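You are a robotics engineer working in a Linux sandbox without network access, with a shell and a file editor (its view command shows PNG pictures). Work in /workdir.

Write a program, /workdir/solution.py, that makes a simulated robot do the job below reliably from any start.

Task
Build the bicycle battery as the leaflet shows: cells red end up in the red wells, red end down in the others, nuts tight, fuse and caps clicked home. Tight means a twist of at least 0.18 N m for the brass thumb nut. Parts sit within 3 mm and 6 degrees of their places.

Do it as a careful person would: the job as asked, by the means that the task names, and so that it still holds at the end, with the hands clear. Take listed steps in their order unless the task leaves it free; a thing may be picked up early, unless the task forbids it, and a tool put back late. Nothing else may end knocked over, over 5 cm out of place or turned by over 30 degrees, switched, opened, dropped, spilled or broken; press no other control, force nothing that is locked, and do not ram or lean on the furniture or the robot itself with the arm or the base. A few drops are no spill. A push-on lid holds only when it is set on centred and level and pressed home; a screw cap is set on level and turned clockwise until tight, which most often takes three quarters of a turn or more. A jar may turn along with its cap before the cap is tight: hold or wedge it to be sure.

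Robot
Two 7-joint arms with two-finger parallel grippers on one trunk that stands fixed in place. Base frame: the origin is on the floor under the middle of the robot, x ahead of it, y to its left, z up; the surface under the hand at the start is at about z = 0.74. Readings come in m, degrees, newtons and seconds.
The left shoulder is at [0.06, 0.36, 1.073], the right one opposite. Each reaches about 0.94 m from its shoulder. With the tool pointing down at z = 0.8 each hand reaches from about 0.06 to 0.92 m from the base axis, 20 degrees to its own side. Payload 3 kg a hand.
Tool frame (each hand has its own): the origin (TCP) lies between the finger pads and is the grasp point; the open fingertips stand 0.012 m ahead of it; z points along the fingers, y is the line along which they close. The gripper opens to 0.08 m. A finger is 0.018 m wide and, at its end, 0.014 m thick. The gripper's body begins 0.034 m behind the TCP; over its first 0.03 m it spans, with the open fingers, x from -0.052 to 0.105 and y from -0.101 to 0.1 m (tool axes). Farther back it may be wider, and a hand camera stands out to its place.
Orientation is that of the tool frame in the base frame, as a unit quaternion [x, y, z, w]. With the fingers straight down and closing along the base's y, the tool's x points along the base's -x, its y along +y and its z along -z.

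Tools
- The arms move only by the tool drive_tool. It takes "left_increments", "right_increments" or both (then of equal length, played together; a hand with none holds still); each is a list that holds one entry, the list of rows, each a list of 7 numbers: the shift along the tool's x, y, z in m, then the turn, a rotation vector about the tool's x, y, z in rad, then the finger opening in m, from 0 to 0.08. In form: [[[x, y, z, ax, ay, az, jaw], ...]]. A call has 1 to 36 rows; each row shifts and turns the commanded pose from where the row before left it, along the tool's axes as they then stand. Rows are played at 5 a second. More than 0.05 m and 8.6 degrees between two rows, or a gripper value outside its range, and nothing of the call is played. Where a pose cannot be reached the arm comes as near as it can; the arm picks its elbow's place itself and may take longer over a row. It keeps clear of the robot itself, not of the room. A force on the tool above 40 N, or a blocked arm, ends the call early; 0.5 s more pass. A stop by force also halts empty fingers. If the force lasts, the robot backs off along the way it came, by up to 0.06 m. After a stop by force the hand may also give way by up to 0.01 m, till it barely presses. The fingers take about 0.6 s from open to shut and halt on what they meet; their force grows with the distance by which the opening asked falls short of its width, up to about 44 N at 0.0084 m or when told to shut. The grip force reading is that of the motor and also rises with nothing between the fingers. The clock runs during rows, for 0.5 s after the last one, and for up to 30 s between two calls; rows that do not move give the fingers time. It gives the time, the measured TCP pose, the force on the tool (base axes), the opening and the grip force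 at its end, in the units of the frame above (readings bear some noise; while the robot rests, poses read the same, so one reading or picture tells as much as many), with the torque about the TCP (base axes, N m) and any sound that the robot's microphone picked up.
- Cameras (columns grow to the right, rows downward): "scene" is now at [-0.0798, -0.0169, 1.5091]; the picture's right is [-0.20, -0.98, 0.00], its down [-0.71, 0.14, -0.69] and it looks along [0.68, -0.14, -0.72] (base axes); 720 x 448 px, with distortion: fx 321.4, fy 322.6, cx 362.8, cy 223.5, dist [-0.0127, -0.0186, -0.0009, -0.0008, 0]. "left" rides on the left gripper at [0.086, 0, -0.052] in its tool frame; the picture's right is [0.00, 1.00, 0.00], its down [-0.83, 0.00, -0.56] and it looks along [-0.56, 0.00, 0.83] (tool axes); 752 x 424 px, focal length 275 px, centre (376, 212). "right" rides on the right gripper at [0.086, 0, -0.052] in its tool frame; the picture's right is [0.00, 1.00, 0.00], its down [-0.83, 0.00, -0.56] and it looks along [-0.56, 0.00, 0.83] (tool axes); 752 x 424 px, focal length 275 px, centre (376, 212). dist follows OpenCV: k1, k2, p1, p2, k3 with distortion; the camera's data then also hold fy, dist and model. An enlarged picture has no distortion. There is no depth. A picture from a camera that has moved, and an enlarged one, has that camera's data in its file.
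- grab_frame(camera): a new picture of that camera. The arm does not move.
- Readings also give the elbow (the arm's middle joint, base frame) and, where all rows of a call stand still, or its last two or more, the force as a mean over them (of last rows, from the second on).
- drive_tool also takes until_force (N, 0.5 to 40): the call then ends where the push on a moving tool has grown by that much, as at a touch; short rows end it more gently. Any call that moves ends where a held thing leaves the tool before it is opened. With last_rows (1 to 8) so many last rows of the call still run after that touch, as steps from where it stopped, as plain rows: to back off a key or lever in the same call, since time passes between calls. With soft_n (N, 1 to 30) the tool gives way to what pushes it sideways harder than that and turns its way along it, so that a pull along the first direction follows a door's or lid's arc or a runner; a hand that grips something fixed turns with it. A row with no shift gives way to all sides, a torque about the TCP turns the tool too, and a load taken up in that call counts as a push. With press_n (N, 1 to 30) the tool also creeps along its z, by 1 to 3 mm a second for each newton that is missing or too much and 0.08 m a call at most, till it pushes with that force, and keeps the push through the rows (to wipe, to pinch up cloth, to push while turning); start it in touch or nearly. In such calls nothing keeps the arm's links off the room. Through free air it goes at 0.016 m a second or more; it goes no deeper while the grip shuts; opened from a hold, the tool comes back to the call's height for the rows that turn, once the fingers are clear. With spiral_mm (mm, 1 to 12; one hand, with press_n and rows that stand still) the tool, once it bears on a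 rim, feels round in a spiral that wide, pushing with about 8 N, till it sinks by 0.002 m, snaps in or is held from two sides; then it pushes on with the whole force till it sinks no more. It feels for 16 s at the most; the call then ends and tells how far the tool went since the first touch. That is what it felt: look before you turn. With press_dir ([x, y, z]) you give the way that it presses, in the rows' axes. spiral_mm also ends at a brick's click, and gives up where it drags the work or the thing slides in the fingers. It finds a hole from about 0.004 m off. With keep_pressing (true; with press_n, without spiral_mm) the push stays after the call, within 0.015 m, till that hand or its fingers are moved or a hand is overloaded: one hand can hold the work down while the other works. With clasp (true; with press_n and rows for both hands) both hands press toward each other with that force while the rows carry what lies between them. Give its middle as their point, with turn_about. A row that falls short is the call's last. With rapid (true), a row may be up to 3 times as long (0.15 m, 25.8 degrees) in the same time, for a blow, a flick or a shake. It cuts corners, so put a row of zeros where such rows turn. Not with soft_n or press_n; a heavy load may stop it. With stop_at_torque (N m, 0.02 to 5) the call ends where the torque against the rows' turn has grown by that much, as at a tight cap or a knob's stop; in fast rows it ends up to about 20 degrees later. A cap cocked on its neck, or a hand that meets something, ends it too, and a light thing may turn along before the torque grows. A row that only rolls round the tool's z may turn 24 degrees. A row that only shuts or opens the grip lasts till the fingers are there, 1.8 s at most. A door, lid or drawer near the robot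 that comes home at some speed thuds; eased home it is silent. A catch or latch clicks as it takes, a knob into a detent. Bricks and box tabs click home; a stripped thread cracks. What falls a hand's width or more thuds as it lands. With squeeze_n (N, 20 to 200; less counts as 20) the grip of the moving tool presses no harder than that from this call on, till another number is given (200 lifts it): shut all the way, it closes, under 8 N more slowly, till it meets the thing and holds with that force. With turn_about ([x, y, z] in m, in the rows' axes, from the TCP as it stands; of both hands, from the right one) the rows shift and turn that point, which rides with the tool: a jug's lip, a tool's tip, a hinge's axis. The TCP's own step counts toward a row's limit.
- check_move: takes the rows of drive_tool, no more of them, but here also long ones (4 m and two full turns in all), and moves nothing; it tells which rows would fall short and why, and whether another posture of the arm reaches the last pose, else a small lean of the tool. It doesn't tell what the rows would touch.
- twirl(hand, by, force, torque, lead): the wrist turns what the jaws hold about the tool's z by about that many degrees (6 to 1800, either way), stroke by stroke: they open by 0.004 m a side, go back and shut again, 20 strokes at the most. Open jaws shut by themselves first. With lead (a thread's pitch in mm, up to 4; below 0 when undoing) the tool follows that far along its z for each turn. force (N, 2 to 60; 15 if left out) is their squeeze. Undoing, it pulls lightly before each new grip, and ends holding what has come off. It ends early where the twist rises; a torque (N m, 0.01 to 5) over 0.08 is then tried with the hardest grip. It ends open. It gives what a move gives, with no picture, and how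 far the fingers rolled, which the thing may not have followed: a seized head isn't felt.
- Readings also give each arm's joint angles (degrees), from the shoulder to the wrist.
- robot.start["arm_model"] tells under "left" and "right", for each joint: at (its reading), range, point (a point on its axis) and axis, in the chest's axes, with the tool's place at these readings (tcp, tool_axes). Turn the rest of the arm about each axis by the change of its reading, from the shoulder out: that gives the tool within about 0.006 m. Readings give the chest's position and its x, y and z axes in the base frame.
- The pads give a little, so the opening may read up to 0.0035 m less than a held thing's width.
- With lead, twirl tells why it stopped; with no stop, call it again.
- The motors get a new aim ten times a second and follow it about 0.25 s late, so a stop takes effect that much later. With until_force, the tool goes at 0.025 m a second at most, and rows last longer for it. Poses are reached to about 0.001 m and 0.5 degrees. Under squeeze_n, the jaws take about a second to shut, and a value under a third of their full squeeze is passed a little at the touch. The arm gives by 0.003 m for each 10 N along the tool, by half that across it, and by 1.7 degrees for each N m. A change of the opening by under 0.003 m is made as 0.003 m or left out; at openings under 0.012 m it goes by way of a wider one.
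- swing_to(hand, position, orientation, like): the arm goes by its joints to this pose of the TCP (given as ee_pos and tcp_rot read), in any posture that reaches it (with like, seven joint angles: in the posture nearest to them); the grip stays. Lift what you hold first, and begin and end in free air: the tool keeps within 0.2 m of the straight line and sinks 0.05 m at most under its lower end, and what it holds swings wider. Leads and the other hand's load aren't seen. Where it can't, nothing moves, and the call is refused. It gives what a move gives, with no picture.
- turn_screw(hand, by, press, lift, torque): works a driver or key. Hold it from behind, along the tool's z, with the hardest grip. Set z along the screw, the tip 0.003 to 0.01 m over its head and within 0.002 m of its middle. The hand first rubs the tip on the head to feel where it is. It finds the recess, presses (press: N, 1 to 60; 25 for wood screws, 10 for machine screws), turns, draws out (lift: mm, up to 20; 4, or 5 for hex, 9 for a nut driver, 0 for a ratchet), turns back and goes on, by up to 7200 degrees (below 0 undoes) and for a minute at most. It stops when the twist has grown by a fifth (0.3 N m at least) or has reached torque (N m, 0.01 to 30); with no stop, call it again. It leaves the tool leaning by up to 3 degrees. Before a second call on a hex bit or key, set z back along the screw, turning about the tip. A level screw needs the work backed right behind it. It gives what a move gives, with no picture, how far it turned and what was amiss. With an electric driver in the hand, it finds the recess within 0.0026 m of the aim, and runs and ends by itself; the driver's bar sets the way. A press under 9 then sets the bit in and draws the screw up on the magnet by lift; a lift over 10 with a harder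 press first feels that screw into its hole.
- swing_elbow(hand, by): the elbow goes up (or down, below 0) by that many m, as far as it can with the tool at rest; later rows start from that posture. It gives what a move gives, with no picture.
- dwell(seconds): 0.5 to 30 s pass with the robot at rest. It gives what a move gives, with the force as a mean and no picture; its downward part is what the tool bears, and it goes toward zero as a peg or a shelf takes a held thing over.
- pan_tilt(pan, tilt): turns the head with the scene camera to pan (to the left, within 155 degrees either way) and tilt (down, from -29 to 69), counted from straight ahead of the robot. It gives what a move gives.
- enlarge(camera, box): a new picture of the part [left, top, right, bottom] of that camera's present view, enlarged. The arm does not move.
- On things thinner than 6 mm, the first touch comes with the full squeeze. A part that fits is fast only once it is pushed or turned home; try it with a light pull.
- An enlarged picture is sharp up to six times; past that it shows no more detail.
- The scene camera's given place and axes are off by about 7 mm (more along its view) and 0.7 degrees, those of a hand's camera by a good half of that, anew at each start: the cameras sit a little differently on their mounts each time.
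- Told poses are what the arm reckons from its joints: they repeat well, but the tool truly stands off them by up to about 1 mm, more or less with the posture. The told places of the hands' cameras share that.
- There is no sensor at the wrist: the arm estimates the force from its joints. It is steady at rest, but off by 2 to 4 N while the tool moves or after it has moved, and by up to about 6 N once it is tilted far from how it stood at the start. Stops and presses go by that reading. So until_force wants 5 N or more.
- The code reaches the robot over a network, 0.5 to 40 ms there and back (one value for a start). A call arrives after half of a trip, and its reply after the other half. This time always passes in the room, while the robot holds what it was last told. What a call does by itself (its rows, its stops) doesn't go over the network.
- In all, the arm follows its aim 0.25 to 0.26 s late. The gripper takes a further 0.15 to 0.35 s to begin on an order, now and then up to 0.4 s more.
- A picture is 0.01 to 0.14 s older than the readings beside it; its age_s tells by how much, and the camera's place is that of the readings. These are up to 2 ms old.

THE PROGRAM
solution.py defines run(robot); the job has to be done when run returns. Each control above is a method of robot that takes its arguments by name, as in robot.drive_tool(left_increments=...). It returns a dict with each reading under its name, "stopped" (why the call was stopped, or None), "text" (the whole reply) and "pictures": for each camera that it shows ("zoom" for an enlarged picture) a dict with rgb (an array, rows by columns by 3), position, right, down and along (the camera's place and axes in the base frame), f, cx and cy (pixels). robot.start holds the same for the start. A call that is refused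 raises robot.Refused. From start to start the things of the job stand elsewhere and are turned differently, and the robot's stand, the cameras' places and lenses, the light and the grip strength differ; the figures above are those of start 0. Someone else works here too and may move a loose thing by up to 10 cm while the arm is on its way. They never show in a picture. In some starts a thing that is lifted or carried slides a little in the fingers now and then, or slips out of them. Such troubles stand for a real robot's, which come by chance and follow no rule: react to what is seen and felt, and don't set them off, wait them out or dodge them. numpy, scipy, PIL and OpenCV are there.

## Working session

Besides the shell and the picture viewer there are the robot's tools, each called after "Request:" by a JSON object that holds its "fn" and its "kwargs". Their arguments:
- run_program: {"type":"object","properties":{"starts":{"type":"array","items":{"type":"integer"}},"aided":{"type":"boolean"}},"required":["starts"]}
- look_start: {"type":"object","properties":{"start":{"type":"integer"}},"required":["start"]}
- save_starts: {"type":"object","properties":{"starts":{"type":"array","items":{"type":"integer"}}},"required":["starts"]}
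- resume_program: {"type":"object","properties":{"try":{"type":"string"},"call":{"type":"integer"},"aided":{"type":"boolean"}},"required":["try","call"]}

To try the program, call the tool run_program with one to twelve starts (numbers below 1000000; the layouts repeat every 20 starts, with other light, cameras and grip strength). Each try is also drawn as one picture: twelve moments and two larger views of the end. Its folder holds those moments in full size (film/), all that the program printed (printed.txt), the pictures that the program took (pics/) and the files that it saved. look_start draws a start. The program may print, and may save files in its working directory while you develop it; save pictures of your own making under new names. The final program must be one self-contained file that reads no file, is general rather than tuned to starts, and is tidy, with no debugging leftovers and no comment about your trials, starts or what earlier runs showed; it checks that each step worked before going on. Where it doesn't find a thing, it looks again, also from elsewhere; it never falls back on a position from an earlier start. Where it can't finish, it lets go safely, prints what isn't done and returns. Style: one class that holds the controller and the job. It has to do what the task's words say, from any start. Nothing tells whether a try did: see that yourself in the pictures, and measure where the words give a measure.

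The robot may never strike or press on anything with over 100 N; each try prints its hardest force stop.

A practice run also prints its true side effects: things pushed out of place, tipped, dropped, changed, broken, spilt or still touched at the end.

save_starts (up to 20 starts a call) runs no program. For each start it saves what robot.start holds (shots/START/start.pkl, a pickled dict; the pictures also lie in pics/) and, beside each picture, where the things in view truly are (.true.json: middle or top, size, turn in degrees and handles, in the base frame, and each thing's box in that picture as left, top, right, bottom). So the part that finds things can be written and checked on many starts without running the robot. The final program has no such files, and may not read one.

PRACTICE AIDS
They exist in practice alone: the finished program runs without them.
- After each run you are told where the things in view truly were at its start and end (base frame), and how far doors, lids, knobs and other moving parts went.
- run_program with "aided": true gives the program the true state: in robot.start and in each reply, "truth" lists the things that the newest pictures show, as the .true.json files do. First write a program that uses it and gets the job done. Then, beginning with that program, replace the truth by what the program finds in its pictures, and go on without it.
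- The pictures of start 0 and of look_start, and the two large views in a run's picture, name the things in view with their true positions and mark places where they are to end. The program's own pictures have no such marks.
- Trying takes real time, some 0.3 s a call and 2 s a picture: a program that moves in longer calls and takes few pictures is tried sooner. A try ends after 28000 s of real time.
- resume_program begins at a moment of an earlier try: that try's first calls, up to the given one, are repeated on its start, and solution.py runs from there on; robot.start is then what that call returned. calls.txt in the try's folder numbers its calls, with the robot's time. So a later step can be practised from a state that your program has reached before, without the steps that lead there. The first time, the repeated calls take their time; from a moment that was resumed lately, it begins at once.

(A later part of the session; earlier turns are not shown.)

```bash
cd /workdir && sed -n 1,350p src/e_job.py
```

```text
# --------------------------------------------------------------------------------------- the job

CLEAR = 885.0  # over this height there is nothing on the table but the leaflet
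LOOKOUTS = [[("left", at(570, 180, 1254) @ downward(0, 28)), ("right", at(570, -240, 1254) @ downward(0, 28))],
            [("right", at(630, -170, 1120) @ downward(15, 20)), ("left", at(630, 150, 1120) @ downward(-15, 20))],
            [("left", at(400, 100, 1150) @ downward(-20, 34)), ("right", at(400, -100, 1150) @ downward(20, 34))],
            [("right", at(500, -480, 1200) @ downward(-20, 28)), ("left", at(500, 440, 1200) @ downward(20, 28))]]
TILES = [None] + [(94 + 282 * u, 159 * v, 376 + 282 * u, 159 + 159 * v) for u in (0, 1) for v in (0, 1)]
TIGHT = 0.21  # N m, with a margin
TRIES = 20  # for one step
MARGINS = {20: 0, 10: 1, 5: 3, 2: 8}  # room around the hand, and the cost of having no more

Load = namedtuple("Load", "hand kind pose width")
Way = namedtuple("Way", "cost frame tool lift")


class Trouble(Exception):
    """A step went wrong; the table is looked over before it is tried again."""


class Job:
    """Controls the robot and builds the battery."""

    def __init__(self, robot):
        self.robot, self.reading, self.heard = robot, dict(robot.start), ""
        chest = pose(1000 * np.array(self.reading["chest position"]))
        self.arm = {hand: Arm(self.reading["arm_model"][hand], chest) for hand in HANDS}
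        self.jaw = {hand: self.opening(hand) for hand in HANDS}
        self.lens = {hand: robot.grab_frame(camera=hand)["pictures"][hand] for hand in HANDS}
        self.mount = {hand: inv(self.tcp(hand)) @ camera_pose(self.lens[hand]) for hand in HANDS}
        self.calibrated, self.mapped, self.astray, self.out = False, False, False, set(HANDS)
        self.todo, self.built, self.things = list(STEPS), [], []
        self.base = self.load = None
        self.wood = self.free = np.zeros(MAP_SIZE, bool)
        self.doubts, self.balked, self.sweeps = [], [], []

    def run(self):
        tries, sure = 0, False
        while self.todo and tries < TRIES:
            left, tries = len(self.todo), tries + 1
            try:
                if not sure or not (self.load or self.mapped and self.loose()):
                    self.survey()
                sure = True
                self.advance()
            except (Trouble, self.robot.Refused) as trouble:
                print(f"{self.todo[0][0]}: {trouble}")
                sure = False
            if len(self.todo) < left:
                tries, self.balked = 0, []
        self.finish()

    def advance(self):
        """Brings the next part to its seat, or to a place from which that can be done."""
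        lacking = len(self.loose()) < len(self.seats()) and (self.astray or not self.loose())
        if not self.calibrated:
            self.calibrate()
        elif self.load:
            self.put()
        elif lacking and self.search_seats():
            return
        elif lacking and self.search_strays() or self.loose():
            self.take()
        else:
            self.doubts = []
            raise Trouble("it is not found")

    def finish(self):
        try:
            if self.load:
                self.set_down(self.rests())
        except (Trouble, self.robot.Refused):
            self.let_go()
        try:
            for hand in list(self.out):
                self.park(hand)
        except (Trouble, self.robot.Refused) as trouble:
            print(trouble)
        missing = [f"{count} x {kind}" for kind, count in Counter(kind for kind, _ in self.todo).items()]
        print("Not done: " + ", ".join(missing) if missing else "The battery is built.")

    # ------------------------------------------------------------------------------- readings

    def note(self, reply):
        self.reading.update(reply)
        self.heard += "".join(line for line in reply["text"].splitlines() if line.startswith("heard"))

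    def tcp(self, hand):
        frame = pose(1000 * np.array(self.reading[hand + "_ee_pos"], float))
        frame[:3, :3] = Rotation.from_quat(self.reading[hand + "_tcp_rot"]).as_matrix()
        return frame

    def opening(self, hand):
        return float(np.clip(1000 * self.reading[hand + "_gripper_width"], 0, 80))

    def clicked(self):
        return "snap" in self.heard or "click" in self.heard

    def picture(self, hand, window=None):
        if window is None:
            picture = self.robot.grab_frame(camera=hand)["pictures"][hand]
        else:
            picture = self.robot.enlarge(camera=hand, box=[int(v) for v in window])["pictures"]["zoom"]
        return View(picture, hand, self.tcp(hand), self.opening(hand), self.mount[hand])

    def close_up(self, hand, *bodies, rim=8.0):
        """An enlarged picture that shows the bodies and a rim around them."""
        lens = self.lens[hand]
        full, centre = np.array(lens["rgb"].shape[1::-1]), (lens["cx"], lens["cy"])
        local = carry(inv(self.tcp(hand) @ self.mount[hand]), np.vstack([corners(*body) for body in bodies]))
        scale = lens["f"] / np.maximum(local[:, 2:], 20)
        low = np.clip((scale * (local[:, :2] - rim)).min(0) + centre, 0, full)
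        high = np.clip((scale * (local[:, :2] + rim)).max(0) + centre, 0, full)
        zoom = np.clip(((high - low) / full).max(), 0.22, 1)
        size = np.round(full * zoom)
        corner = np.round(np.clip((low + high - size) / 2, 0, full - size))
        return self.picture(hand, None if zoom > 0.93 else [*corner, *(corner + size)])

    # --------------------------------------------------------------------------------- moving

    def play(self, hand, poses, **options):
        """Drives the tool through poses a row apart. Tells whether it got to the last."""
        moves = [twist(inv(a) @ b) for a, b in zip([self.tcp(hand), *poses], poses)]
        rows = [[*map(float, move[:3] / 1000), *map(math.radians, move[3:]), self.jaw[hand] / 1000] for move in moves]
        for first in range(0, len(rows), 36):
            self.note(self.robot.drive_tool(**{hand + "_increments": [rows[first:first + 36]]}, **options))
            error = twist(inv(poses[first:first + 36][-1]) @ self.tcp(hand))
            if self.reading["stopped"] or norm(error[:3]) > 10 or norm(error[3:]) > 4:
                return False
        return True

    def move(self, hand, *goals, step=45.0, **options):
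        poses = [self.tcp(hand)]
        for goal in goals:
            poses += self.arm[hand].path(poses[-1], goal, step)
        return self.play(hand, poses[1:] + poses[-1:], **options)

    def set_jaw(self, hand, opening, **options):
        self.jaw[hand] = float(min(opening, 80))
        self.play(hand, [self.tcp(hand)] * 2, **options)

    def lower(self, hand, goal, force=10):
        """Goes over a pose and feels its way down to it."""
        over = raised(goal, max(self.tcp(hand)[2, 3] - goal[2, 3], 0))
        if np.abs(twist(inv(over) @ self.tcp(hand))).max() > 3:
            self.move(hand, over, step=15)
        self.move(hand, over, goal, step=5, until_force=force)
        if self.tcp(hand)[2, 3] > goal[2, 3] + 2.5:
            self.balked.append((hand, goal))
            raise Trouble("something is in the way")

    def settle(self, hand, goal):
        """Brings the tool to a pose close by as exactly as the arm can."""
        for _ in range(4):
            error = twist(inv(goal) @ self.tcp(hand))
            if norm((self.tcp(hand) - goal)[:2, 3]) < 0.3 and norm(error[:3]) < 1 and norm(error[3:]) < 0.35:
                break
            self.move(hand, raised(goal, 1.5), goal)

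    def swing(self, hand, goal):
        """Goes to a pose in free air by the joints, into an easy posture."""
        self.note(self.robot.swing_to(
            hand=hand, position=(goal[:3, 3] / 1000).tolist(), like=self.arm[hand].solve([goal])[0][0].tolist(),
            orientation=Rotation.from_matrix(goal[:3, :3]).as_quat().tolist()))

    def bulk(self, hand):
        """Points on a hand and its load, in the tool frame."""
        if not self.holds(hand):
            return hand_points(self.jaw[hand])
        shell = outline(SHAPE[self.load.kind], np.zeros(3), 8)[0]
        return np.r_[hand_points(self.load.width), carry(self.load.pose, shell)]

    def aloft(self, hand, frame):
        """A tool's pose, raised till the hand and its load are over the things on the table."""
        return raised(frame, max(0, CLEAR - carry(frame, self.bulk(hand))[:, 2].min()))

    def rise(self, hand):
        start, goal = self.tcp(hand), self.aloft(hand, self.tcp(hand))
        if goal[2, 3] > start[2, 3] + 8:
            self.move(hand, raised(start, 3), raised(start, 8), goal, step=20)
            self.check_load()
            if self.tcp(hand)[2, 3] < goal[2, 3] - 20:
                raise Trouble("the hand can't rise")

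    def travel(self, hand, goal, jaw=None, parking=False):
        """Goes over everything to a pose aloft of the goal, with the other hand out of the way."""
        for other in set() if parking else self.out - {hand}:
            self.park(other)
        self.out.add(hand)
        self.rise(hand)
        self.jaw[hand] = self.jaw[hand] if jaw is None else float(min(jaw, 80))
        arm, goal = self.arm[hand], self.aloft(hand, goal)
        if np.abs(arm.solve([self.tcp(hand)])[0][0] - self.reading[hand + "_joint angles"]).max() > 35:
            self.move(hand, raised(self.aloft(hand, self.tcp(hand)), 50))
            self.swing(hand, self.tcp(hand))
        stops = [self.tcp(hand), goal]
        if arm.solve(arm.path(*stops, 45))[1].min() < 3:
            stops[1:1] = [arm.drawn_in(stop) for stop in stops]
        path = [frame for leg in zip(stops, stops[1:]) for frame in arm.path(*leg, 15)]
        lift = self.terrain().lift(path, self.bulk(hand), 20).max()
        stops = [raised(stop, lift + 5) for stop in stops] + [goal] if lift > 0 else stops[1:]
        arrived = self.move(hand, *stops)
        self.check_load()
        if not arrived:
            self.balked.append((hand, goal))
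            raise Trouble(f"the {hand} arm didn't get there")

    def park(self, hand):
        self.travel(hand, at(330, HANDS[hand] * 560, 1150) @ downward(HANDS[hand] * 30), parking=True)
        self.out.discard(hand)

    # ------------------------------------------------------------------------ what stands where

    def holds(self, hand):
        return self.load is not None and self.load.hand == hand

    def held_body(self):
        return self.load and (self.tcp(self.load.hand) @ self.load.pose, SHAPE[self.load.kind])

    def loose(self):
        """The parts on the table that suit the next step."""
        return [thing for thing in self.things if thing.kind == self.todo[0][0]]

    def seats(self):
        return [step for step in self.todo if step[0] == self.todo[0][0]]

    def battery(self):
        return SHAPE["base"] + [prism for kind, seat in self.built for prism in placed(SHAPE[kind], seat)]

    def bodies(self, but=None):
        bodies = [thing.body for thing in self.things if thing is not but]
        return bodies if self.base is None else bodies + [(self.base, self.battery())]

    def terrain(self, but=None):
        on_tray = but is not None and but.spread is ASKEW
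        return Terrain(self.bodies(but), self.wood, TRAY_TOP if on_tray else WOOD_TOP)

    def survey(self):
        """Looks over the table, from more places while a big thing or the next part is missing."""
        self.sweeps, self.mapped = [], self.load is None
        for lookouts in LOOKOUTS:
            for hand, tool in lookouts:
                if not self.holds(hand):
                    with suppress(Trouble):
                        self.travel(hand, tool, jaw=80)
                    self.sweeps.append([self.picture(hand, tile) for tile in TILES])
            missing = self.identify()
            if not any(missing[kind] for kind in ("leaflet", "base", "cover", "holder", "board", self.todo[0][0])):
                return
        if self.base is None:
            raise Trouble("the base is not found")

    def search_strays(self):
        """Searches the survey's pictures for the next part, lying askew or on other things. Tells if it is there."""
        tops = [TopView(views) for views in self.sweeps]
        for top in tops:
            top.remove([thing.body for thing in self.things if thing.kind not in ("holder", "board", "cover")])
        ground = np.maximum(self.terrain().height, self.wood * (TABLE + 11))
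        thing = find_stray(tops, self.todo[0][0], ground, self.trust)
        self.things += [thing] if thing else []
        return thing is not None

    def identify(self):
        """Finds the things in the survey's pictures. Tells how many of each kind are missing."""
        tops = [TopView(views) for views in self.sweeps]
        wanted = Counter(["leaflet", "base"] + [kind for kind, _ in self.todo[self.load is not None:]])
        self.things = find_things(tops, [LEAFLET], wanted, self.trust)
        for base in find_things(tops, [battery_look(self.built, self.base)], wanted, self.trust, self.battery()):
            self.base = base.pose
        for looks in LOOKS:
            self.things += find_things(tops, looks, wanted, self.trust)
        free = np.max([top.shows(TABLE, "table") & top.table for top in tops], 0)
        wood = np.max([top.shows(WOOD_TOP - 6, "wood orange") & top.table for top in tops], 0)
        self.free = cv2.morphologyEx(free, cv2.MORPH_CLOSE, np.ones((3, 3))) > 0
        self.wood = cv2.morphologyEx(wood * ~self.free, cv2.MORPH_OPEN, np.ones((3, 3))) > 0
        return wanted

    def trust(self, thing):
        """Less for a thing at a place where one of its kind could not be taken, none for one that is built in."""
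        if any(kind == thing.kind and norm(Thing(kind, self.base @ seat).middle - thing.middle) < 14
               for kind, seat in self.built):
            return 0.0
        return 0.8 ** sum(kind == thing.kind and norm((place - thing.middle)[:2]) < 15 for kind, place in self.doubts)

    def calibrate(self):
        """Finds how each hand's camera sits on its mount, from pictures of the base."""
        for hand in sorted(HANDS, key=lambda hand: hand not in self.out):
            arm, views = self.arm[hand], []
            bearing, away = arm.bearing(self.base), norm(self.base[:2, 3] - arm.shoulder[:2])
            for turn, height, back in ((0, 230, 150), (-85, 270, 0), (-85, 160, 0), (85, 160, 0), (85, 270, 0)):
                place = at(*arm.shoulder[:2], TABLE + height, bearing) @ at(min(away - 20, 720) - back)
                tool = place @ downward(turn)
                self.travel(hand, raised(tool, self.terrain().lift([tool], self.bulk(hand), 20)[0]), jaw=80)
                views.append(self.close_up(hand, (self.base, self.battery()), rim=15))
            found = fit_mount(views, Thing("base", self.base, (6, 6, 5, 0.3, 0.3, 3), self.battery()))
            if found.support < 0.5:
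                raise Trouble("the base is not where it was seen")
            self.base, self.mount[hand] = found.pose, views[0].mount
        for view in sum(self.sweeps, []):
            view.mount = self.mount[view.hand]
        self.identify()
        self.calibrated = True

    def locate_battery(self, hand, kind):
        """Looks at the battery. Gives its pose by the part on which a part of this kind sits."""
        view = self.close_up(hand, (self.base, self.battery()))
        others = [thing.body for thing in self.things] + [self.held_body()] * self.holds(hand)
        whole = fit([view], self.battery(), self.base, (3, 3, 0.3, 0.05, 0.05, 2), 4, others)
        if whole.support < 0.35:
            raise Trouble("the battery is not where it was seen")
        parts = [(name, placed(SHAPE[name], seat)) for name, seat in [("base", at())] + self.built]
        host = SITS_ON.get(kind, "base")
        others += [(whole.pose, shape) for name, shape in parts if name != host]
        found = fit([view], dict(parts)[host], whole.pose, (0.6, 0.6, 0.2, 0.05, 0.05, 0.4), 1.2, others)
        self.base = at(*whole.pose[:2, 3], TABLE, yaw_of(whole.pose))
        return at(*found.pose[:2, 3], TABLE, yaw_of(found.pose))

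    # ------------------------------------------------------------------------------- planning

    def ways(self, kind, frames, holds, terrain, seating):
        """For each hand and grip, the best way to be at a part that is in one of these poses."""
        handling, options, best = HANDLING[kind], [], {}
        most_lift, most_slant = (handling.drop, handling.lean) if seating else (handling.slack, 50)
        most_lift += 1 if self.load else 0
        wound = 170 if seating and kind == "nut" else 0
        for index, grip in enumerate(holds):
            tools = [(frame, frame @ grip.tool) for frame in frames if slant_of(frame @ grip.tool) <= most_slant]
            if not tools:
                continue
            slants = np.radians([slant_of(tool) for _, tool in tools])
            floor = np.maximum(TABLE + 13 * np.cos(slants) + 8 * np.sin(slants) - [t[2, 3] for _, t in tools], 0)
            points = hand_points(min(grip.width + handling.play, 80))
            lifts = np.array([terrain.lift([tool for _, tool in tools], points, margin) for margin in MARGINS])
            costs = np.array(list(MARGINS.values()))[:, None] + 2 * (lifts - floor) / (most_lift + 2) + 5 * slants
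            costs[lifts > floor + most_lift] = np.inf
            options += [(index, Way(cost.min() + grip.cost, frame, tool, lift[cost.argmin()]))
                        for (frame, tool), cost, lift in zip(tools, costs.T, lifts.T) if cost.min() < np.inf]
        for hand, arm in self.arm.items() if options else []:
            tools = [raised(way.tool, lift) for _, way in options for lift in (way.lift, 965 - way.tool[2, 3])]
            rooms = arm.solve(tools)[1].reshape(-1, 2).min(1)
            for (index, way), room in zip(options, rooms):
                cost = (way.cost + max(0, 25 - room) / 4 + abs(arm.heading(way.tool) - arm.bearing(way.tool) - wound) / 60
                        + 10 * sum(one == hand and norm(twist(inv(tool) @ way.tool)[[0, 1, 3, 4, 5]]) < 20
                                   for one, tool in self.balked))
                if room > 6 and ((hand, index) not in best or cost < best[hand, index].cost):
                    best[hand, index] = way._replace(cost=cost)
        return best

    def ways_at(self, frame, holds, terrain, seating):
        kind = self.todo[0][0]
```

```bash
cd /workdir && sed -n 350,700p src/e_job.py
```

```text
        kind = self.todo[0][0]
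        return self.ways(kind, [frame @ turn for turn in symmetries(kind)], holds, terrain, seating)

    def seat_costs(self):
        """For each hand and grip, what it costs to put the next part on a seat."""
        terrain, costs = self.terrain(), {}
        for kind, seat in self.seats():
            for key, way in self.ways_at(self.base @ seat, grips(kind), terrain, True).items():
                costs[key] = min(costs.get(key, np.inf), way.cost)
        return costs

    def rests(self):
        """Poses in which the next part can be left on a free place of the table."""
        kind = self.todo[0][0]
        room = CELL * cv2.distanceTransform(np.uint8(self.free & (self.terrain().height <= TABLE)), cv2.DIST_L2, 5)
        places = MAP_CORNER + CELL * np.mgrid[:MAP_SIZE[0], :MAP_SIZE[1]].transpose(1, 2, 0)
        size = max(math.hypot(SHAPE[kind][0].half_x, SHAPE[kind][0].half_y), 25)
        merit = np.where(room > size + 12, np.minimum(room - size, 60), -np.inf)
        merit -= np.linalg.norm(places - (480, 0), axis=2) / 6
        lies = [] if kind == "fuse" else [at(yaw=yaw) for yaw in range(0, 180, 180 if SHAPE[kind][0].round else 45)]
        lies += [at(yaw=yaw) @ tipped(kind, by) for by in TIPPED.get(kind, ()) for yaw in range(0, 360, 45)]
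        frames = []
        while merit.max() > -np.inf and len(frames) < 4 * len(lies):
            place = places[np.unravel_index(merit.argmax(), MAP_SIZE)]
            frames += [at(*place, TABLE) @ lie for lie in lies]
            merit[np.linalg.norm(places - place, axis=2) < 110] = -np.inf
        return frames

    def relays(self, costs):
        """Each rest with the cost of going on from it. Lowers the grips' costs by going over rests."""
        terrain, frames = self.terrain(), self.rests()
        ways = [self.ways_at(frame, grips(self.todo[0][0]), terrain, False) for frame in frames]
        for _ in range(3):
            onward = [min((way.cost + costs.get(key, np.inf) + 15 for key, way in one.items()), default=np.inf)
                      for one in ways]
            for one, cost in zip(ways, onward):
                for key, way in one.items():
                    costs[key] = min(costs.get(key, np.inf), way.cost + cost)
        return frames, onward

    def load_way(self, frames, seating):
        """The best way to bring the load into one of these poses, or None."""
        hand, kind, held, width = self.load
        return self.ways(kind, frames, [Grip(inv(held), width, 0)], self.terrain(), seating).get((hand, 0))

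    # --------------------------------------------------------------------------- taking a part

    def best_pick(self):
        """The part, hand, grip and way with which the next step is done most easily, or None."""
        holds, onward = grips(self.todo[0][0]), self.seat_costs()
        picks = [(thing, key, way) for thing in self.loose()
                 for key, way in self.ways_at(thing.pose, holds, self.terrain(thing), False).items()]
        if picks and not any(key in onward for _, key, _ in picks):
            self.relays(onward)
        totals = [way.cost + onward.get(key, np.inf) + 3 * (key[0] not in self.out) for _, key, way in picks]
        if min(totals, default=np.inf) == np.inf:
            return None
        thing, (hand, index), way = picks[np.argmin(totals)]
        return thing, hand, holds[index], way

    def look_closely(self, hand, thing, views):
        """Takes one more picture of a part and corrects its pose by all of them."""
        views.append(self.close_up(hand, thing.body, rim=6 if views else 18))
        found = thing.inspect(views, self.bodies(thing), *(2, 0) if views[1:] else (5, 12))
        if found.support < 0.45 or not has_its_colour(thing.kind, found.pose, views[-1]):
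            self.doubts.append((thing.kind, thing.middle))
            raise Trouble("it is not where it was seen")
        thing.pose = found.pose

    def visit(self, thing):
        """Looks at a part from right over it."""
        above = Grip(at(z=CLEAR + 20) @ downward(), 70, 0)
        frames = [at(*thing.middle[:2], 0, yaw) for yaw in FULL_TURN]
        ways = self.ways(thing.kind, frames, [above], self.terrain(), False)
        if ways:
            (hand, _), way = min(ways.items(), key=lambda item: item[1].cost)
            self.travel(hand, way.tool, jaw=80)
            self.look_closely(hand, thing, [])

    def take(self):
        pick = self.best_pick()
        if pick is None:
            for thing in self.loose():
                self.visit(thing)
            pick = self.best_pick()
        if pick is None:
            self.doubts += [(thing.kind, thing.middle) for thing in self.loose()]
            raise Trouble("no hand can take it")
        thing, hand, grip, way = pick
        thing.pose, views = way.frame, []
        self.travel(hand, way.tool, jaw=grip.width + HANDLING[thing.kind].play)
        for height in (25, 0):
            self.look_closely(hand, thing, views)
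            way = self.ways(thing.kind, [thing.pose], [grip], self.terrain(thing), False).get((hand, 0))
            if way is None:
                return
            self.lower(hand, raised(way.tool, way.lift + height), force=10 if height else 7)
        self.grasp(hand, thing, grip)

    def grasp(self, hand, thing, grip):
        """Shuts the jaws on a part and measures how it sits in them, while it still stands."""
        self.set_jaw(hand, 0, squeeze_n=HANDLING[thing.kind].squeeze)
        if not 0.4 * grip.width < self.opening(hand) < grip.width + 3:
            self.balked.append((hand, self.tcp(hand)))
            self.doubts.append((thing.kind, thing.middle))
            self.set_jaw(hand, grip.width + HANDLING[thing.kind].play)
            raise Trouble("the jaws didn't take it")
        view, best = self.close_up(hand, thing.body), Fit(thing.pose, 0.0, 0)
        tilt = 3 if thing.spread is ASKEW else 0.3
        for turn in (0, 22, -22):
            if best.support < 0.6:
                guess = at(*thing.middle, turn) @ at(*-thing.middle) @ thing.pose
                found = fit([view], thing.shape, guess, (2, 2, tilt, tilt, tilt, 4), 3, self.bodies(thing))
                best = found if found.support > best.support + 0.1 else best
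        self.things.remove(thing)
        self.astray = True
        self.load = Load(hand, thing.kind, inv(view.tcp) @ best.pose, self.opening(hand))
        self.rise(hand)
        self.put()

    def check_load(self):
        if self.load and self.opening(self.load.hand) < self.load.width - 4:
            self.load = None
            raise Trouble("it slipped out of the fingers")

    def measure_load(self):
        """Follows the load if it has slid in the fingers. Tells whether its pose is known."""
        guess, shape = self.held_body()
        view, others = self.close_up(self.load.hand, (guess, shape), rim=10), self.bodies()
        best = steady = fit([view], shape, guess, (0.15, 0.3, 0.15, 0.4, 0.15, 0.3), 1, others, view.tcp)
        for slide, turn in product((0, 5), (0, 6, -6, 15, -15)):
            if best.support < 0.8:
                slid = view.tcp @ pose((0, 0, slide), (0, turn, 0)) @ self.load.pose
                found = fit([view], shape, slid, (3, 0.3, 2, 0.5, 3, 0.5), 3, others, view.tcp)
                best = found if found.support > max(best.support, steady.support + 0.1) else best
        if best.support > 0.4:
            self.load = self.load._replace(pose=inv(view.tcp) @ best.pose)
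        return best.support > 0.4

    # -------------------------------------------------------------------------- putting it down

    def put(self):
        kind = self.load.kind
        ways = [(self.load_way([self.base @ step[1] @ turn for turn in symmetries(kind)], True), step)
                for step in self.seats()]
        ways = [(way, step) for way, step in ways if way]
        if ways:
            self.insert(*min(ways, key=lambda pair: pair[0].cost))
        else:
            self.set_down(*self.relays(self.seat_costs()))

    def set_down(self, frames, onward=None):
        """Leaves the load on the table in the handiest of these poses."""
        hand, kind = self.load[:2]
        ways = [self.load_way([frame @ turn for turn in symmetries(kind)], False) for frame in frames]
        totals = [way.cost + cost if way else np.inf for way, cost in zip(ways, onward or [0] * len(ways))]
        if min(totals, default=np.inf) == np.inf:
            raise Trouble("there is no place for it")
        way = ways[np.argmin(totals)]
        self.travel(hand, way.tool)
        self.lower(hand, raised(way.tool, way.lift + 12))
        self.move(hand, raised(way.tool, way.lift + 4), raised(way.tool, way.lift - 1), step=3, until_force=6)
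        self.check_load()
        self.things.append(Thing(kind, way.frame))
        self.astray = False
        self.let_go()
        self.rise(hand)

    def let_go(self):
        load, self.load = self.load, None
        if load:
            self.set_jaw(load.hand, load.width + HANDLING[load.kind].play)

    def peek(self, hand, tool, aside):
        """Goes to where the camera sees the battery past the load."""
        tools = [self.aloft(hand, self.base @ at(y=e * aside) @ inv(self.base) @ tool) for e in ENDS]
        lifts = self.terrain().lift(tools, self.bulk(hand), 10)
        tools = [raised(tool, lift) for tool, lift in zip(tools, lifts)]
        self.travel(hand, tools[np.argmax(np.minimum(self.arm[hand].solve(tools)[1], 40) - lifts / 4)])

    def insert(self, way, step):
        """Brings the load over its seat, by the camera, and lowers it onto it."""
        hand, kind = self.load[:2]
        handling, target = HANDLING[kind], inv(self.base) @ way.frame
        self.peek(hand, way.tool, handling.aside)
        if not self.measure_load():
            self.set_down(self.rests())
            raise Trouble("it sits oddly in the fingers")
        for _ in range(1 if handling.aside else 2):
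            way = self.load_way([self.locate_battery(hand, kind) @ target], True)
            if way is None:
                return
            if handling.aside:
                self.travel(hand, way.tool)
            if self.tcp(hand)[2, 3] > way.tool[2, 3] + handling.entry + 7:
                self.lower(hand, raised(way.tool, handling.entry + 4))
        self.heard = ""
        if not self.push_in(way):
            raise Trouble("it didn't go in")
        if kind == "nut":
            self.screw_down(hand, step)
        self.let_go()
        self.confirm(hand, step)

    def push_in(self, way):
        """Lowers the load onto its seat, centring it anew if it catches. Tells whether it may be let go."""
        hand, kind = self.load[:2]
        handling, tight = HANDLING[kind], kind in SITS_ON
        top, end = handling.entry + 3, -16 if tight else way.lift or -2.5
        for _ in range(3):
            self.settle(hand, raised(way.tool, top))
            heights = {z for z in [*np.arange(top - 2, top - 11, -2), end + 4, end + 2] if end < z < top} | {end}
            self.move(hand, *[raised(way.tool, height) for height in sorted(heights, reverse=True)],
                      step=2 if tight else 5, until_force=handling.push)
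            self.check_load()
            if tight and not self.clicked():
                self.measure_load()
            part = self.held_body()[0]
            guided = (part - way.frame)[2, 3] < (handling.entry - 1.4 if tight else handling.drop + 2.5)
            if self.clicked() or guided and tilt_of(part) < 8:
                return True
            top = self.tcp(hand)[2, 3] - way.tool[2, 3] + 1
        return tight

    def confirm(self, hand, step):
        """Presses a part home where it needs that, and ticks its step off if it then sits right."""
        kind = step[0]
        self.rise(hand)
        for force in (24, 30, 36, None):
            height = self.height_over_seat(hand, step, HANDLING[kind].entry / 2)
            if height is None:
                raise Trouble("it is not on its seat")
            if height < 2.2 and (kind not in SITS_ON or self.clicked() or force is None and height < 1):
                break
            if force is None or kind in ("nut", "spacer"):
                raise Trouble("it doesn't go down")
            hand = self.press(hand, step, force)
        self.todo = [other for other in self.todo if other is not step]
        self.built.append(step)
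        self.mapped &= kind != "board"
        self.astray = False

    def height_over_seat(self, hand, step, likely):
        """How far a part stands over its seat, looked for there and at a likely height; None if it is not seen."""
        kind, seat = step[0], self.base @ step[1]
        view = self.close_up(hand, (seat, SHAPE[kind]), rim=20)
        rest = [other for other in [("base", at()), *self.built] if other is not step]
        others = [(self.base @ place, SHAPE[name]) for name, place in rest]
        others += [thing.body for thing in self.things] + [self.held_body()] * self.holds(hand)
        best = best_of(fit([view], SHAPE[kind], raised(seat, up), (0.6, 0.6, 3, 0.5, 0.5, 0.5), 2.5, others)
                       for up in (0, likely))
        if kind == "fuse" and best.support < 0.65:
            tipped = [seat @ pose((-tip / 12, 0, 4), (0, tip, 0)) for tip in (-24, -12, 12, 24)]
            best = best_of([best] + [fit([view], SHAPE[kind], one, (2, 2, 2, 5, 5, 5), 2.5, others) for one in tipped])
        return (best.pose - seat)[2, 3] if best.support > 0.55 and has_its_colour(kind, best.pose, view) else None

    def press(self, hand, step, force):
        """Pushes a part down with the shut fingers of this hand or, if need be, the other. Tells which."""
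        kind, seat = step
        top = max(prism.high for prism in SHAPE[kind] if prism.x == 0)
        frames = [self.base @ seat @ turn for turn in symmetries(kind)]
        tips = Grip(at(z=top + 12) @ downward(90), -HANDLING[kind].play, 0)
        ways = self.ways(kind, frames, [tips], self.terrain(), True)
        if not ways:
            raise Trouble("no hand can press it")
        hand = hand if (hand, 0) in ways else next(iter(ways))[0]
        tool = ways[hand, 0].tool
        self.travel(hand, tool, jaw=40)
        tool = self.locate_battery(hand, kind) @ inv(self.base) @ tool
        self.jaw[hand] = 0.0
        self.move(hand, raised(tool, self.tcp(hand)[2, 3] - tool[2, 3]), raised(tool, -22), step=2, until_force=force)
        self.jaw[hand] = 40.0
        self.rise(hand)
        return hand

    def search_seats(self):
        """Looks whether a part that went astray is on a seat, and goes on with it there. Tells if so."""
        kind = self.todo[0][0]
        for step in self.seats():
            ways = self.ways_at(self.base @ step[1], grips(kind), self.terrain(), True)
            if ways:
                (hand, index), way = min(ways.items(), key=lambda item: item[1].cost)
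                self.travel(hand, way.tool, jaw=grips(kind)[index].width + HANDLING[kind].play)
                self.locate_battery(hand, kind)
                if self.height_over_seat(hand, step, HANDLING[kind].entry) is not None:
                    if kind == "nut":
                        self.screw_down(hand, step)
                    self.confirm(hand, step)
                    return True
        self.astray = False
        return False

    # ------------------------------------------------------------------------------- the nuts

    def roll(self, hand, start, axis, by, step, lead=0.0, **options):
        """Turns the tool from a pose clockwise about an upright axis, going down by the lead in each turn."""
        angles = np.linspace(0, by, math.ceil(abs(by) / step) + 1)
        poses = [at(*axis, -lead * a / 360, -a) @ at(*-axis) @ start for a in angles]
        return self.play(hand, poses + poses[-1:], **options)

    def screw_down(self, hand, step):
        """Turns a nut down its stud, stroke by stroke, till it is tight.

        The twist is the torque that goes when the jaws open. The fingers slide round a tight nut
        before the battery turns along.
        """
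        for _ in range(16):
            if not self.load:
                self.regrip(hand, step)
            axis = self.held_body()[0][:2, 3]
            room = self.arm[hand].limits[6, 1] - 25 - self.reading[hand + "_joint angles"][6]
            if not self.roll(hand, raised(self.tcp(hand), -0.7), axis, room, 12, THREAD, stop_at_torque=0.3):
                self.roll(hand, self.tcp(hand), axis, 12, 3)
            torque = self.reading[hand + "_ft_torque"][2]
            self.let_go()
            if torque - self.reading[hand + "_ft_torque"][2] > TIGHT:
                return
        raise Trouble("it doesn't get tight")

    def regrip(self, hand, step):
        """Winds the open hand back and takes the nut on its stud."""
        tool, handling = self.tcp(hand), HANDLING["nut"]
        back = self.arm[hand].limits[6, 0] + 20 - self.reading[hand + "_joint angles"][6]
        self.roll(hand, tool, tool[:2, 3], min(back, -1), 23.9)
        seat = self.locate_battery(hand, "nut") @ step[1]
        height = self.height_over_seat(hand, step, min((tool - seat)[2, 3] - handling.height, handling.entry))
        if height is None:
            raise Trouble("it is not on its stud")
        nut = raised(seat, height)
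        goal = at(*nut[:3, 3] + (0, 0, handling.height)) @ downward(yaw_of(self.tcp(hand)))
        if self.tcp(hand)[2, 3] > goal[2, 3] + 4:
            self.lower(hand, raised(goal, 2))
        self.settle(hand, goal)
        self.set_jaw(hand, 0, squeeze_n=handling.squeeze)
        self.load = Load(hand, "nut", inv(self.tcp(hand)) @ nut, 2 * SHAPE["nut"][0].half_x)
        self.check_load()


def run(robot):
    Job(robot).run()
```

```bash
cd /workdir && for f in dev/log.py dev/part.py dev/drop.py dev/scatter.py dev/br dev/lg.py dev/oj.py dev/ed.py dev/sv.py; do echo "#### $f"; cat $f; done; ls runs | tail -30; nproc
```

```text
#### dev/log.py


import pickle, sys, time, traceback
np.set_printoptions(precision=2, suppress=True, linewidth=220)
LENS = np.array([[0, -0.8290, -0.5592, 86], [1, 0, 0, 0], [0, -0.5592, 0.8290, -52], [0, 0, 0, 1]])
LOG={'views':[],'fits':[],'states':[]}; CALLS=[0]; QUIET=[False]
_fit=fit
def fit(views,shape,guess,spread,reach,bodies=(),axes=np.eye(4),mount_spread=None):
    r=_fit(views,shape,guess,spread,reach,bodies,axes,mount_spread)
    if not QUIET[0]:
        f=sys._getframe(1)
        while f.f_code.co_name in('locate','best_of','<listcomp>','<genexpr>') or f.f_code.co_name=='fit_mount': f=f.f_back
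        LOG['fits'].append(dict(tag=f.f_code.co_name,views=[v.n for v in views],shape=[tuple(p) for p in shape],guess=guess,pose=r.pose,support=r.support,count=r.count,spread=tuple(spread),reach=reach,axes=axes,mount=views[0].mount,bodies=[(a,[tuple(p) for p in b]) for a,b in bodies]))
        d=twist(inv(guess)@r.pose)
        print(f"      fit#{len(LOG['fits'])-1} {f.f_code.co_name} v{views[-1].n} s={r.support:.2f} n={r.count} d={r.pose[:3,3]-guess[:3,3]} r={d[3:]}")
    return r
class Counting:
    def __init__(s,r): s.r=r; s.start=r.start; s.Refused=r.Refused; CALLS[0]=CALL0
    def __getattr__(s,n):
        def call(**k):
            CALLS[0]+=1
            try: return getattr(s.r,n)(**k)
            except s.Refused as e: print('   REFUSED',n,e); raise
        return call
KEEP=('mount','calibrated','out','base','wood','free','doubts','jaw')
class Dev(Job):
    def p(s,*a): print(f"[{s.reading['time_s']:.0f}s c{CALLS[0]}]",*a)
    def picture(s,hand,window=None):
        v=super().picture(hand,window); v.n=len(LOG['views']); d=dict(v.__dict__)
        d['rgb']=cv2.imencode('.jpg',v.rgb.astype(np.uint8),[cv2.IMWRITE_JPEG_QUALITY,96,cv2.IMWRITE_JPEG_SAMPLING_FACTOR,cv2.IMWRITE_JPEG_SAMPLING_FACTOR_444])[1]; d['call']=CALLS[0]; d['tag']=sys._getframe(2).f_code.co_name
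        LOG['views'].append(d); return v
    def note(s,reply):
        super().note(reply)
        t=[l for l in reply['text'].split('\n') if l and not l.startswith(('left_','right_','chest','head','time_s','right joints','left joints','stopped in row'))]
        if t: print('      >>',[l[:200] for l in t])
    def play(s,h,poses,**k):
        ok=super().play(h,poses,**k); f=sys._getframe(1)
        while f.f_code.co_name in('move','roll','set_jaw'): f=f.f_back
        if not ok or k: print(f"      play c{CALLS[0]} {f.f_code.co_name} {h} ok={ok} {k} z={s.tcp(h)[2,3]:.1f} err={s.tcp(h)[:3,3]-poses[-1][:3,3]} rot={twist(inv(poses[-1])@s.tcp(h))[3:]} F={s.reading[h+'_contact_force']} T={s.reading[h+'_ft_torque']} jaw={s.opening(h):.1f}/{s.reading[h+'_gripper_force']:.0f}N {str(s.reading['stopped'])[:90]}")
        return ok
    def swing(s,h,g):
        q=s.reading[h+'_joint angles']; super().swing(h,g); s.p('   swing',h,q,'->',s.reading[h+'_joint angles'])
    def identify(s):
        QUIET[0]=True; t=time.process_time()
        try: m=super().identify()
        finally: QUIET[0]=False
        s.p(f'identify {time.process_time()-t:.0f}s missing',dict(+m),'base',None if s.base is None else (s.base[:2,3],round(yaw_of(s.base),1)))
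        print('      '+' '.join(f"{t.kind[:3]}{t.quality*100:.0f}({t.middle[0]:.0f},{t.middle[1]:.0f})" for t in s.things)); s.snap('identify'); return m
    def calibrate(s):
        super().calibrate(); s.p('calibrated',{h:np.r_[m[:3,3],twist(inv(LENS)@m)[3:]] for h,m in s.mount.items()}); s.snap('calibrated')
    def grasp(s,h,thing,grip):
        s.p('GRASP',thing.kind,h,'at',thing.middle,'tilt %.0f slant %.0f'%(tilt_of(thing.pose),slant_of(s.tcp(h))),'grip',twist(grip.tool)[:3],'q',np.round(s.reading[h+'_joint angles'])); super().grasp(h,thing,grip)
    def insert(s,way,step):
        s.p('INSERT',step[0],step[1][:2,3],'cost %.1f lift %.1f slant %.0f'%(way.cost,way.lift,slant_of(way.tool)),'held',(s.load.pose@at(z=HANDLING[step[0]].height))[:3,3]); super().insert(way,step)
    def let_go(s):
        l=s.load
        if l: a=np.array(s.reading[l.hand+'_ft_torque'])
        super().let_go()
        if l and l.kind=='nut': print('      >> twist %.2f'%(a[2]-s.reading[l.hand+'_ft_torque'][2]),a-s.reading[l.hand+'_ft_torque'],'yaw %.1f'%yaw_of(s.base))
    def set_down(s,*a):
        s.p('SET DOWN',s.load.kind); super().set_down(*a); s.snap('set down')
    def confirm(s,h,step):
        super().confirm(h,step); s.p('DONE',step[0],len(s.built),'base',s.base[:2,3],round(yaw_of(s.base),1)); s.snap('done '+step[0])
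    def snap(s,tag):
        st={k:getattr(s,k) for k in KEEP}; st.update(things=[(t.kind,t.pose,t.spread is ASKEW) for t in s.things],built=[[x is b for x in STEPS].index(True) for b in s.built],load=s.load and tuple(s.load))
        import zlib
        LOG['states'].append((CALLS[0],tag,zlib.compress(pickle.dumps(st))))
    def restore(s,blob):
        import zlib,base64
        st=pickle.loads(zlib.decompress(base64.b64decode(blob)))
        for k in KEEP: setattr(s,k,st[k])
        s.things=[Thing(k,p,ASKEW if a else LEVEL) for k,p,a in st['things']]; s.built=[STEPS[i] for i in st['built']]; s.todo=[x for i,x in enumerate(STEPS) if i not in st['built']]
        s.load=st['load'] and Load(*st['load'])
        if abs(s.mount['left'][0,3])<20: s.mount={h:LENS@m for h,m in s.mount.items()}; s.calibrated=False
        first=[True]; survey=s.survey
        def skip():
            if first[0] and (s.loose() or s.load) and not RESURVEY: first[0]=False; s.mapped=True
            else: survey()
        s.survey=skip
TRIES=8; CALL0=0; STATE=None; RESURVEY=False; EXPERIMENT=None
def run(robot):
    j=Dev(Counting(robot)); t=time.time()
    if STATE: j.restore(STATE)
    try: EXPERIMENT(j) if EXPERIMENT else j.run()
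    except Exception: traceback.print_exc(file=sys.stdout)
    finally: pickle.dump(LOG,open('log.pkl','wb')); j.p('END real %.0fs cpu %.0fs'%(time.time()-t,time.process_time()))
#### dev/part.py

class Stop(Exception): pass
def EXPERIMENT(j):
    first=[x for x in j.todo if x[0] in('spacer','holder','board','fuse','cover')]
    j.todo=first+[x for x in j.todo if not any(x is y for y in first)]
    adv=j.advance
    def advance():
        if j.todo[0][0]=='red cell': raise Stop
        adv()
    j.advance=advance
    try: j.run()
    except Stop: print('PART DONE')
#### dev/drop.py

RNG=np.random.default_rng(int(time.time()))
_play=Dev.play
def dplay(s,h,poses,**k):
    n=getattr(s,'drop',None)
    if n is not None and s.holds(h) and not k and s.jaw[h]==0:
        if len(poses)<=n+1: s.drop-=len(poses)-1
        else:
            s.drop=None; poses=poses[:n+3]
            moves=[twist(inv(a)@b) for a,b in zip([s.tcp(h),*poses],poses)]
            rows=[[*map(float,m[:3]/1000),*map(math.radians,m[3:]),0 if i<n else min(s.load.width+7,80)/1000] for i,m in enumerate(moves)]
            s.note(s.robot.drive_tool(**{h+'_increments':[rows[:36]]})); s.note(s.robot.dwell(seconds=1))
            s.p('DROPPED',s.load.kind,'near',poses[min(n,len(poses)-1)][:3,3]); s.load=None; raise Trouble('it slipped (test)')
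    return _play(s,h,poses,**k)
Dev.play=dplay
_pic=Dev.picture
def tpic(s,hand,window=None):
    return _pic(s,hand,window)
class Stop(Exception): pass
#### dev/scatter.py
def EXPERIMENT(j):
    j.survey(); j.calibrate(); full=list(j.todo)
    for kind in ['cap','cap','nut','nut','fuse','spacer','spacer','red cell','blue cell','red cell','blue cell','red cell','blue cell','board','holder','cover']:
        j.todo=[x for x in full if x[0]==kind]+[x for x in full if x[0]!=kind]
        j.drop=int(RNG.integers(4,14)); j.load=None
        ins=j.insert
        def insert(way,step):
            j.travel(j.load.hand,way.tool); j.drop=0; j.move(j.load.hand,raised(j.tcp(j.load.hand),1),j.tcp(j.load.hand))
        j.insert=insert
        try: j.take()
        except (Trouble,j.robot.Refused) as e: print(kind,e)
        j.insert=ins
        if j.load: j.let_go()
    j.todo=full; j.drop=None; j.sweeps=[]
    for lookouts in LOOKOUTS[:2]:
        for hand,tool in lookouts:
            j.travel(hand,tool,jaw=80); j.sweeps.append([j.picture(hand,t) for t in TILES])
    j.identify()
#### dev/br
#!/bin/bash
# brief log: one line per step
python3 - "$@" <<'P'
import sys,re,glob
for f in sorted(glob.glob(f'/workdir/runs/{sys.argv[1]}*/printed.txt')):
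    print('==',f); line=''
    for l in open(f):
        l=l.rstrip()
        m=re.match(r'\s+fit#(\d+) (\w+) v\d+ s=([\d.]+) n=(\d+) d=\[(.*?)\] r=\[(.*?)\]',l)
        if m:
            d=[float(x) for x in m[5].split()]
            line+=f" {m[2][0].upper()}{m[1]}:{float(m[3])*100:.0f}"+(f"(z{d[2]:.1f})" if m[2][0]=='h' else f"({max(map(abs,d)):.1f})"); continue
        if l.startswith('      play'):
            if 'ok=False' in l: line+=' STOP['+l.split()[2]+' '+re.search(r'z=[\d.]+',l)[0]+']'
            continue
        if l.startswith('      >>'): line+=' '+l.strip()[3:70]; continue
        if 'GRASP' in l: m=re.search(r'GRASP (.*?) (left|right).*tilt (\d+) slant (\d+)',l); line+=f" <{m[2][0]} sl{m[4]}>"; continue
        if 'INSERT' in l: line+=' <in '+re.search(r'lift \S+',l)[0][5:]+'>'; continue
        if 'swing' in l: line+=' SWING'; continue
        if 'DONE' in l: print(l.split(' base')[0],line); line=''; continue
        if l.startswith('      ') and '(' in l and len(sys.argv)<3: continue
        if line: print('   ',line); line=''
        print(l[:200])
P
#### dev/lg.py
exec(open('/workdir/dev/sv.py').read())
import zlib,base64
class Run:
    def __init__(s,run):
        s.dir=glob.glob(f'/workdir/runs/{run}*')[0]; L=pickle.load(open(s.dir+'/log.pkl','rb')); s.views,s.fits,s.states=L['views'],L['fits'],L['states']
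        for f in s.fits: f['shape']=[Prism(*p) for p in f['shape']]; f['bodies']=[(a,[Prism(*p) for p in b]) for a,b in f['bodies']]
    def view(s,n,mount=None):
        d=dict(s.views[n]); d['rgb']=cv2.imdecode(d['rgb'],1); v=mkview(d)
        if mount is not None: v.mount=mount
        if 'told' in d: v.mount=inv(v.tcp)@d['told']@v.mount
        return v
    def fv(s,k): return [s.view(n,s.fits[k]['mount']) for n in s.fits[k]['views']]
    def draw(s,k):
        f=s.fits[k]; v=s.fv(k)[-1]; im=u8(v); _,px,n=v.edges(f['pose'],f['shape'],f['bodies'])
        if len(px):
            off,ok=v.step_near(px,n,3)
            for u,g in zip(px,ok&(abs(off)<1.5)): cv2.circle(im,tuple(np.round(u*16).astype(int)),18,(0,255,255) if g else (255,0,255),-1,cv2.LINE_AA,4)
        return im
    def show(s,items,cols=2,scale=1):
        mont([u8(s.view(int(k[1:]))) if str(k)[0]=='v' else s.draw(int(k)) for k in items],'/workdir/v/a.png',cols=cols,scale=scale,labels=[k if str(k)[0]=='v' else f"#{k} {s.fits[int(k)]['tag']} {s.fits[int(k)]['support']:.2f}" for k in items])
    def state(s,call): return [b for c,t,b in s.states if c==call][-1]
if __name__=='__main__' and len(sys.argv)>2 and sys.argv[0].endswith('lg.py'):
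    R=Run(sys.argv[1])
    if sys.argv[2]=='state': open('/tmp/state.py','w').write('\nSTATE=%r\nCALL0=%s\n'%(base64.b64encode(R.state(int(sys.argv[3]))),sys.argv[3]))
    else: it=sys.argv[2:]; R.show(it,2 if len(it)<=6 else 3,1 if len(it)<=6 else .68)
#### dev/oj.py
import sys; sys.argv=['x']; exec(open('/workdir/dev/lg.py').read())
import time
def job(run,call=None,nsweeps=2):
    R=Run(run); c,tag,blob=[s for s in R.states if call is None or s[0]==call][-1]; st=pickle.loads(zlib.decompress(blob))
    j=Job.__new__(Job); j.__dict__.update({k:v for k,v in st.items() if k not in('things','built','load')})
    j.things=[Thing(k,p,ASKEW if a else LEVEL) for k,p,a in st['things']]; j.built=[STEPS[i] for i in st['built']]; j.todo=[x for i,x in enumerate(STEPS) if i not in st['built']]
    j.load=st['load'] and Load(*st['load']); j.balked=[]; j.doubts=[]
    start=pickle.load(open('/workdir/shots/0/start.pkl','rb')); j.arm={h:Arm(start['arm_model'][h],pose(1000*np.array(start['chest position']))) for h in HANDS}
    ns=[n for n,v in enumerate(R.views) if v['call']<=c][-5*nsweeps:]
    j.sweeps=[[R.view(n) for n in ns[i:i+5]] for i in range(0,len(ns),5)]
    return j
def show(j): print(' '.join(f"{t.kind[:3]}{t.quality*100:.0f}({t.middle[0]:.0f},{t.middle[1]:.0f},{t.middle[2]:.0f},t{tilt_of(t.pose):.0f})" for t in j.things))
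def front(j,kind): j.todo=[x for x in j.todo if x[0]==kind]+[x for x in j.todo if x[0]!=kind]
def plan(j,thing):
    t=time.time(); front(j,thing.kind); onward=j.seat_costs(); holds=grips(thing.kind)
    picks=list(j.ways_at(thing.pose,holds,j.terrain(thing),False).items()); relay=not any(k in onward for k,_ in picks)
    if relay: j.relays(onward)
    tot=[w.cost+onward.get(k,np.inf) for k,w in picks]
    if not picks: return 'NO PICK'
    k,w=picks[np.argmin(tot)]
    return f"{len(picks)} picks, best {min(tot):.0f} {k} slant {slant_of(w.tool):.0f} lift {w.lift:.1f} {'relay' if relay else ''} {time.time()-t:.0f}s"
#### dev/ed.py
def sub(p,a,b):
    s=open(p).read(); assert s.count(a)==1,(p,a,s.count(a)); open(p,'w').write(s.replace(a,b))
def meth(name,new,p='/workdir/src/e_job.py'):
    """replace a whole method"""
    import re
    s=open(p).read(); m=re.search(r'^    def '+name+r'\(.*?(?=^    def |^    # ---|^    @|^\S|\Z)',s,re.S|re.M); assert m,name
    tail=m.group(0)[len(m.group(0).rstrip('\n')):]
    open(p,'w').write(s[:m.start()]+(new.strip('\n')+tail if new else '')+s[m.end():])
G='/workdir/src/a_geometry.py'; V='/workdir/src/b_view.py'; S='/workdir/src/c_survey.py'; P='/workdir/src/c_parts.py'; J='/workdir/src/e_job.py'; A='/workdir/src/d_arm.py'
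#### dev/sv.py
exec(open('/workdir/dev/rd.py').read())
from mos import load, mosaic
import json,os
def sweeps(s):
    out=[]
    for l in load(s)[:2]:
        T=np.eye(4); T[:3,3]=1000*l['pose'][0]; T[:3,:3]=l['pose'][1]
        out.append([View(p,l['hand'],T,80,inv(T)@camera_pose(p)) for p in l['pics']])
    return out
def mosview(s,k):
    l=load(s)[k]; T=np.eye(4); T[:3,3]=1000*l['pose'][0]; T[:3,:3]=l['pose'][1]
    p=dict(l['pics'][1]); p['rgb']=mosaic(l['pics']); return View(p,l['hand'],T,80,inv(T)@camera_pose(p))
def ray(v,u):
    d=v.camera[:3,:3]@np.r_[(np.array(u,float)-v.centre)/v.f,1]; return v.camera[:3,3],d
def onz(v,u,z):
    c,d=ray(v,u); return c+d*(z-c[2])/d[2]
def truth(s):
    T={}
    for p in glob.glob(f'/workdir/shots/{s%20}/pics/*.true.json'):
        for t in json.load(open(p))['things']: T[(t['name'],tuple(t['centre']))]=t
    return list(T.values())
009_start54
009_start55
009_start56
009_start57
009_start58
009_start59
010_start0
011_start0
012_start0
013_start0
014_start0
015_start0
016_start0
017_start0
018_start0
019_start0
020_start0
021_start61
021_start62
022_start64
022_start65
022_start67
022_start69
023_start71
023_start73
023_start74
023_start78
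024_start63
024_start66
024_start70
2
```

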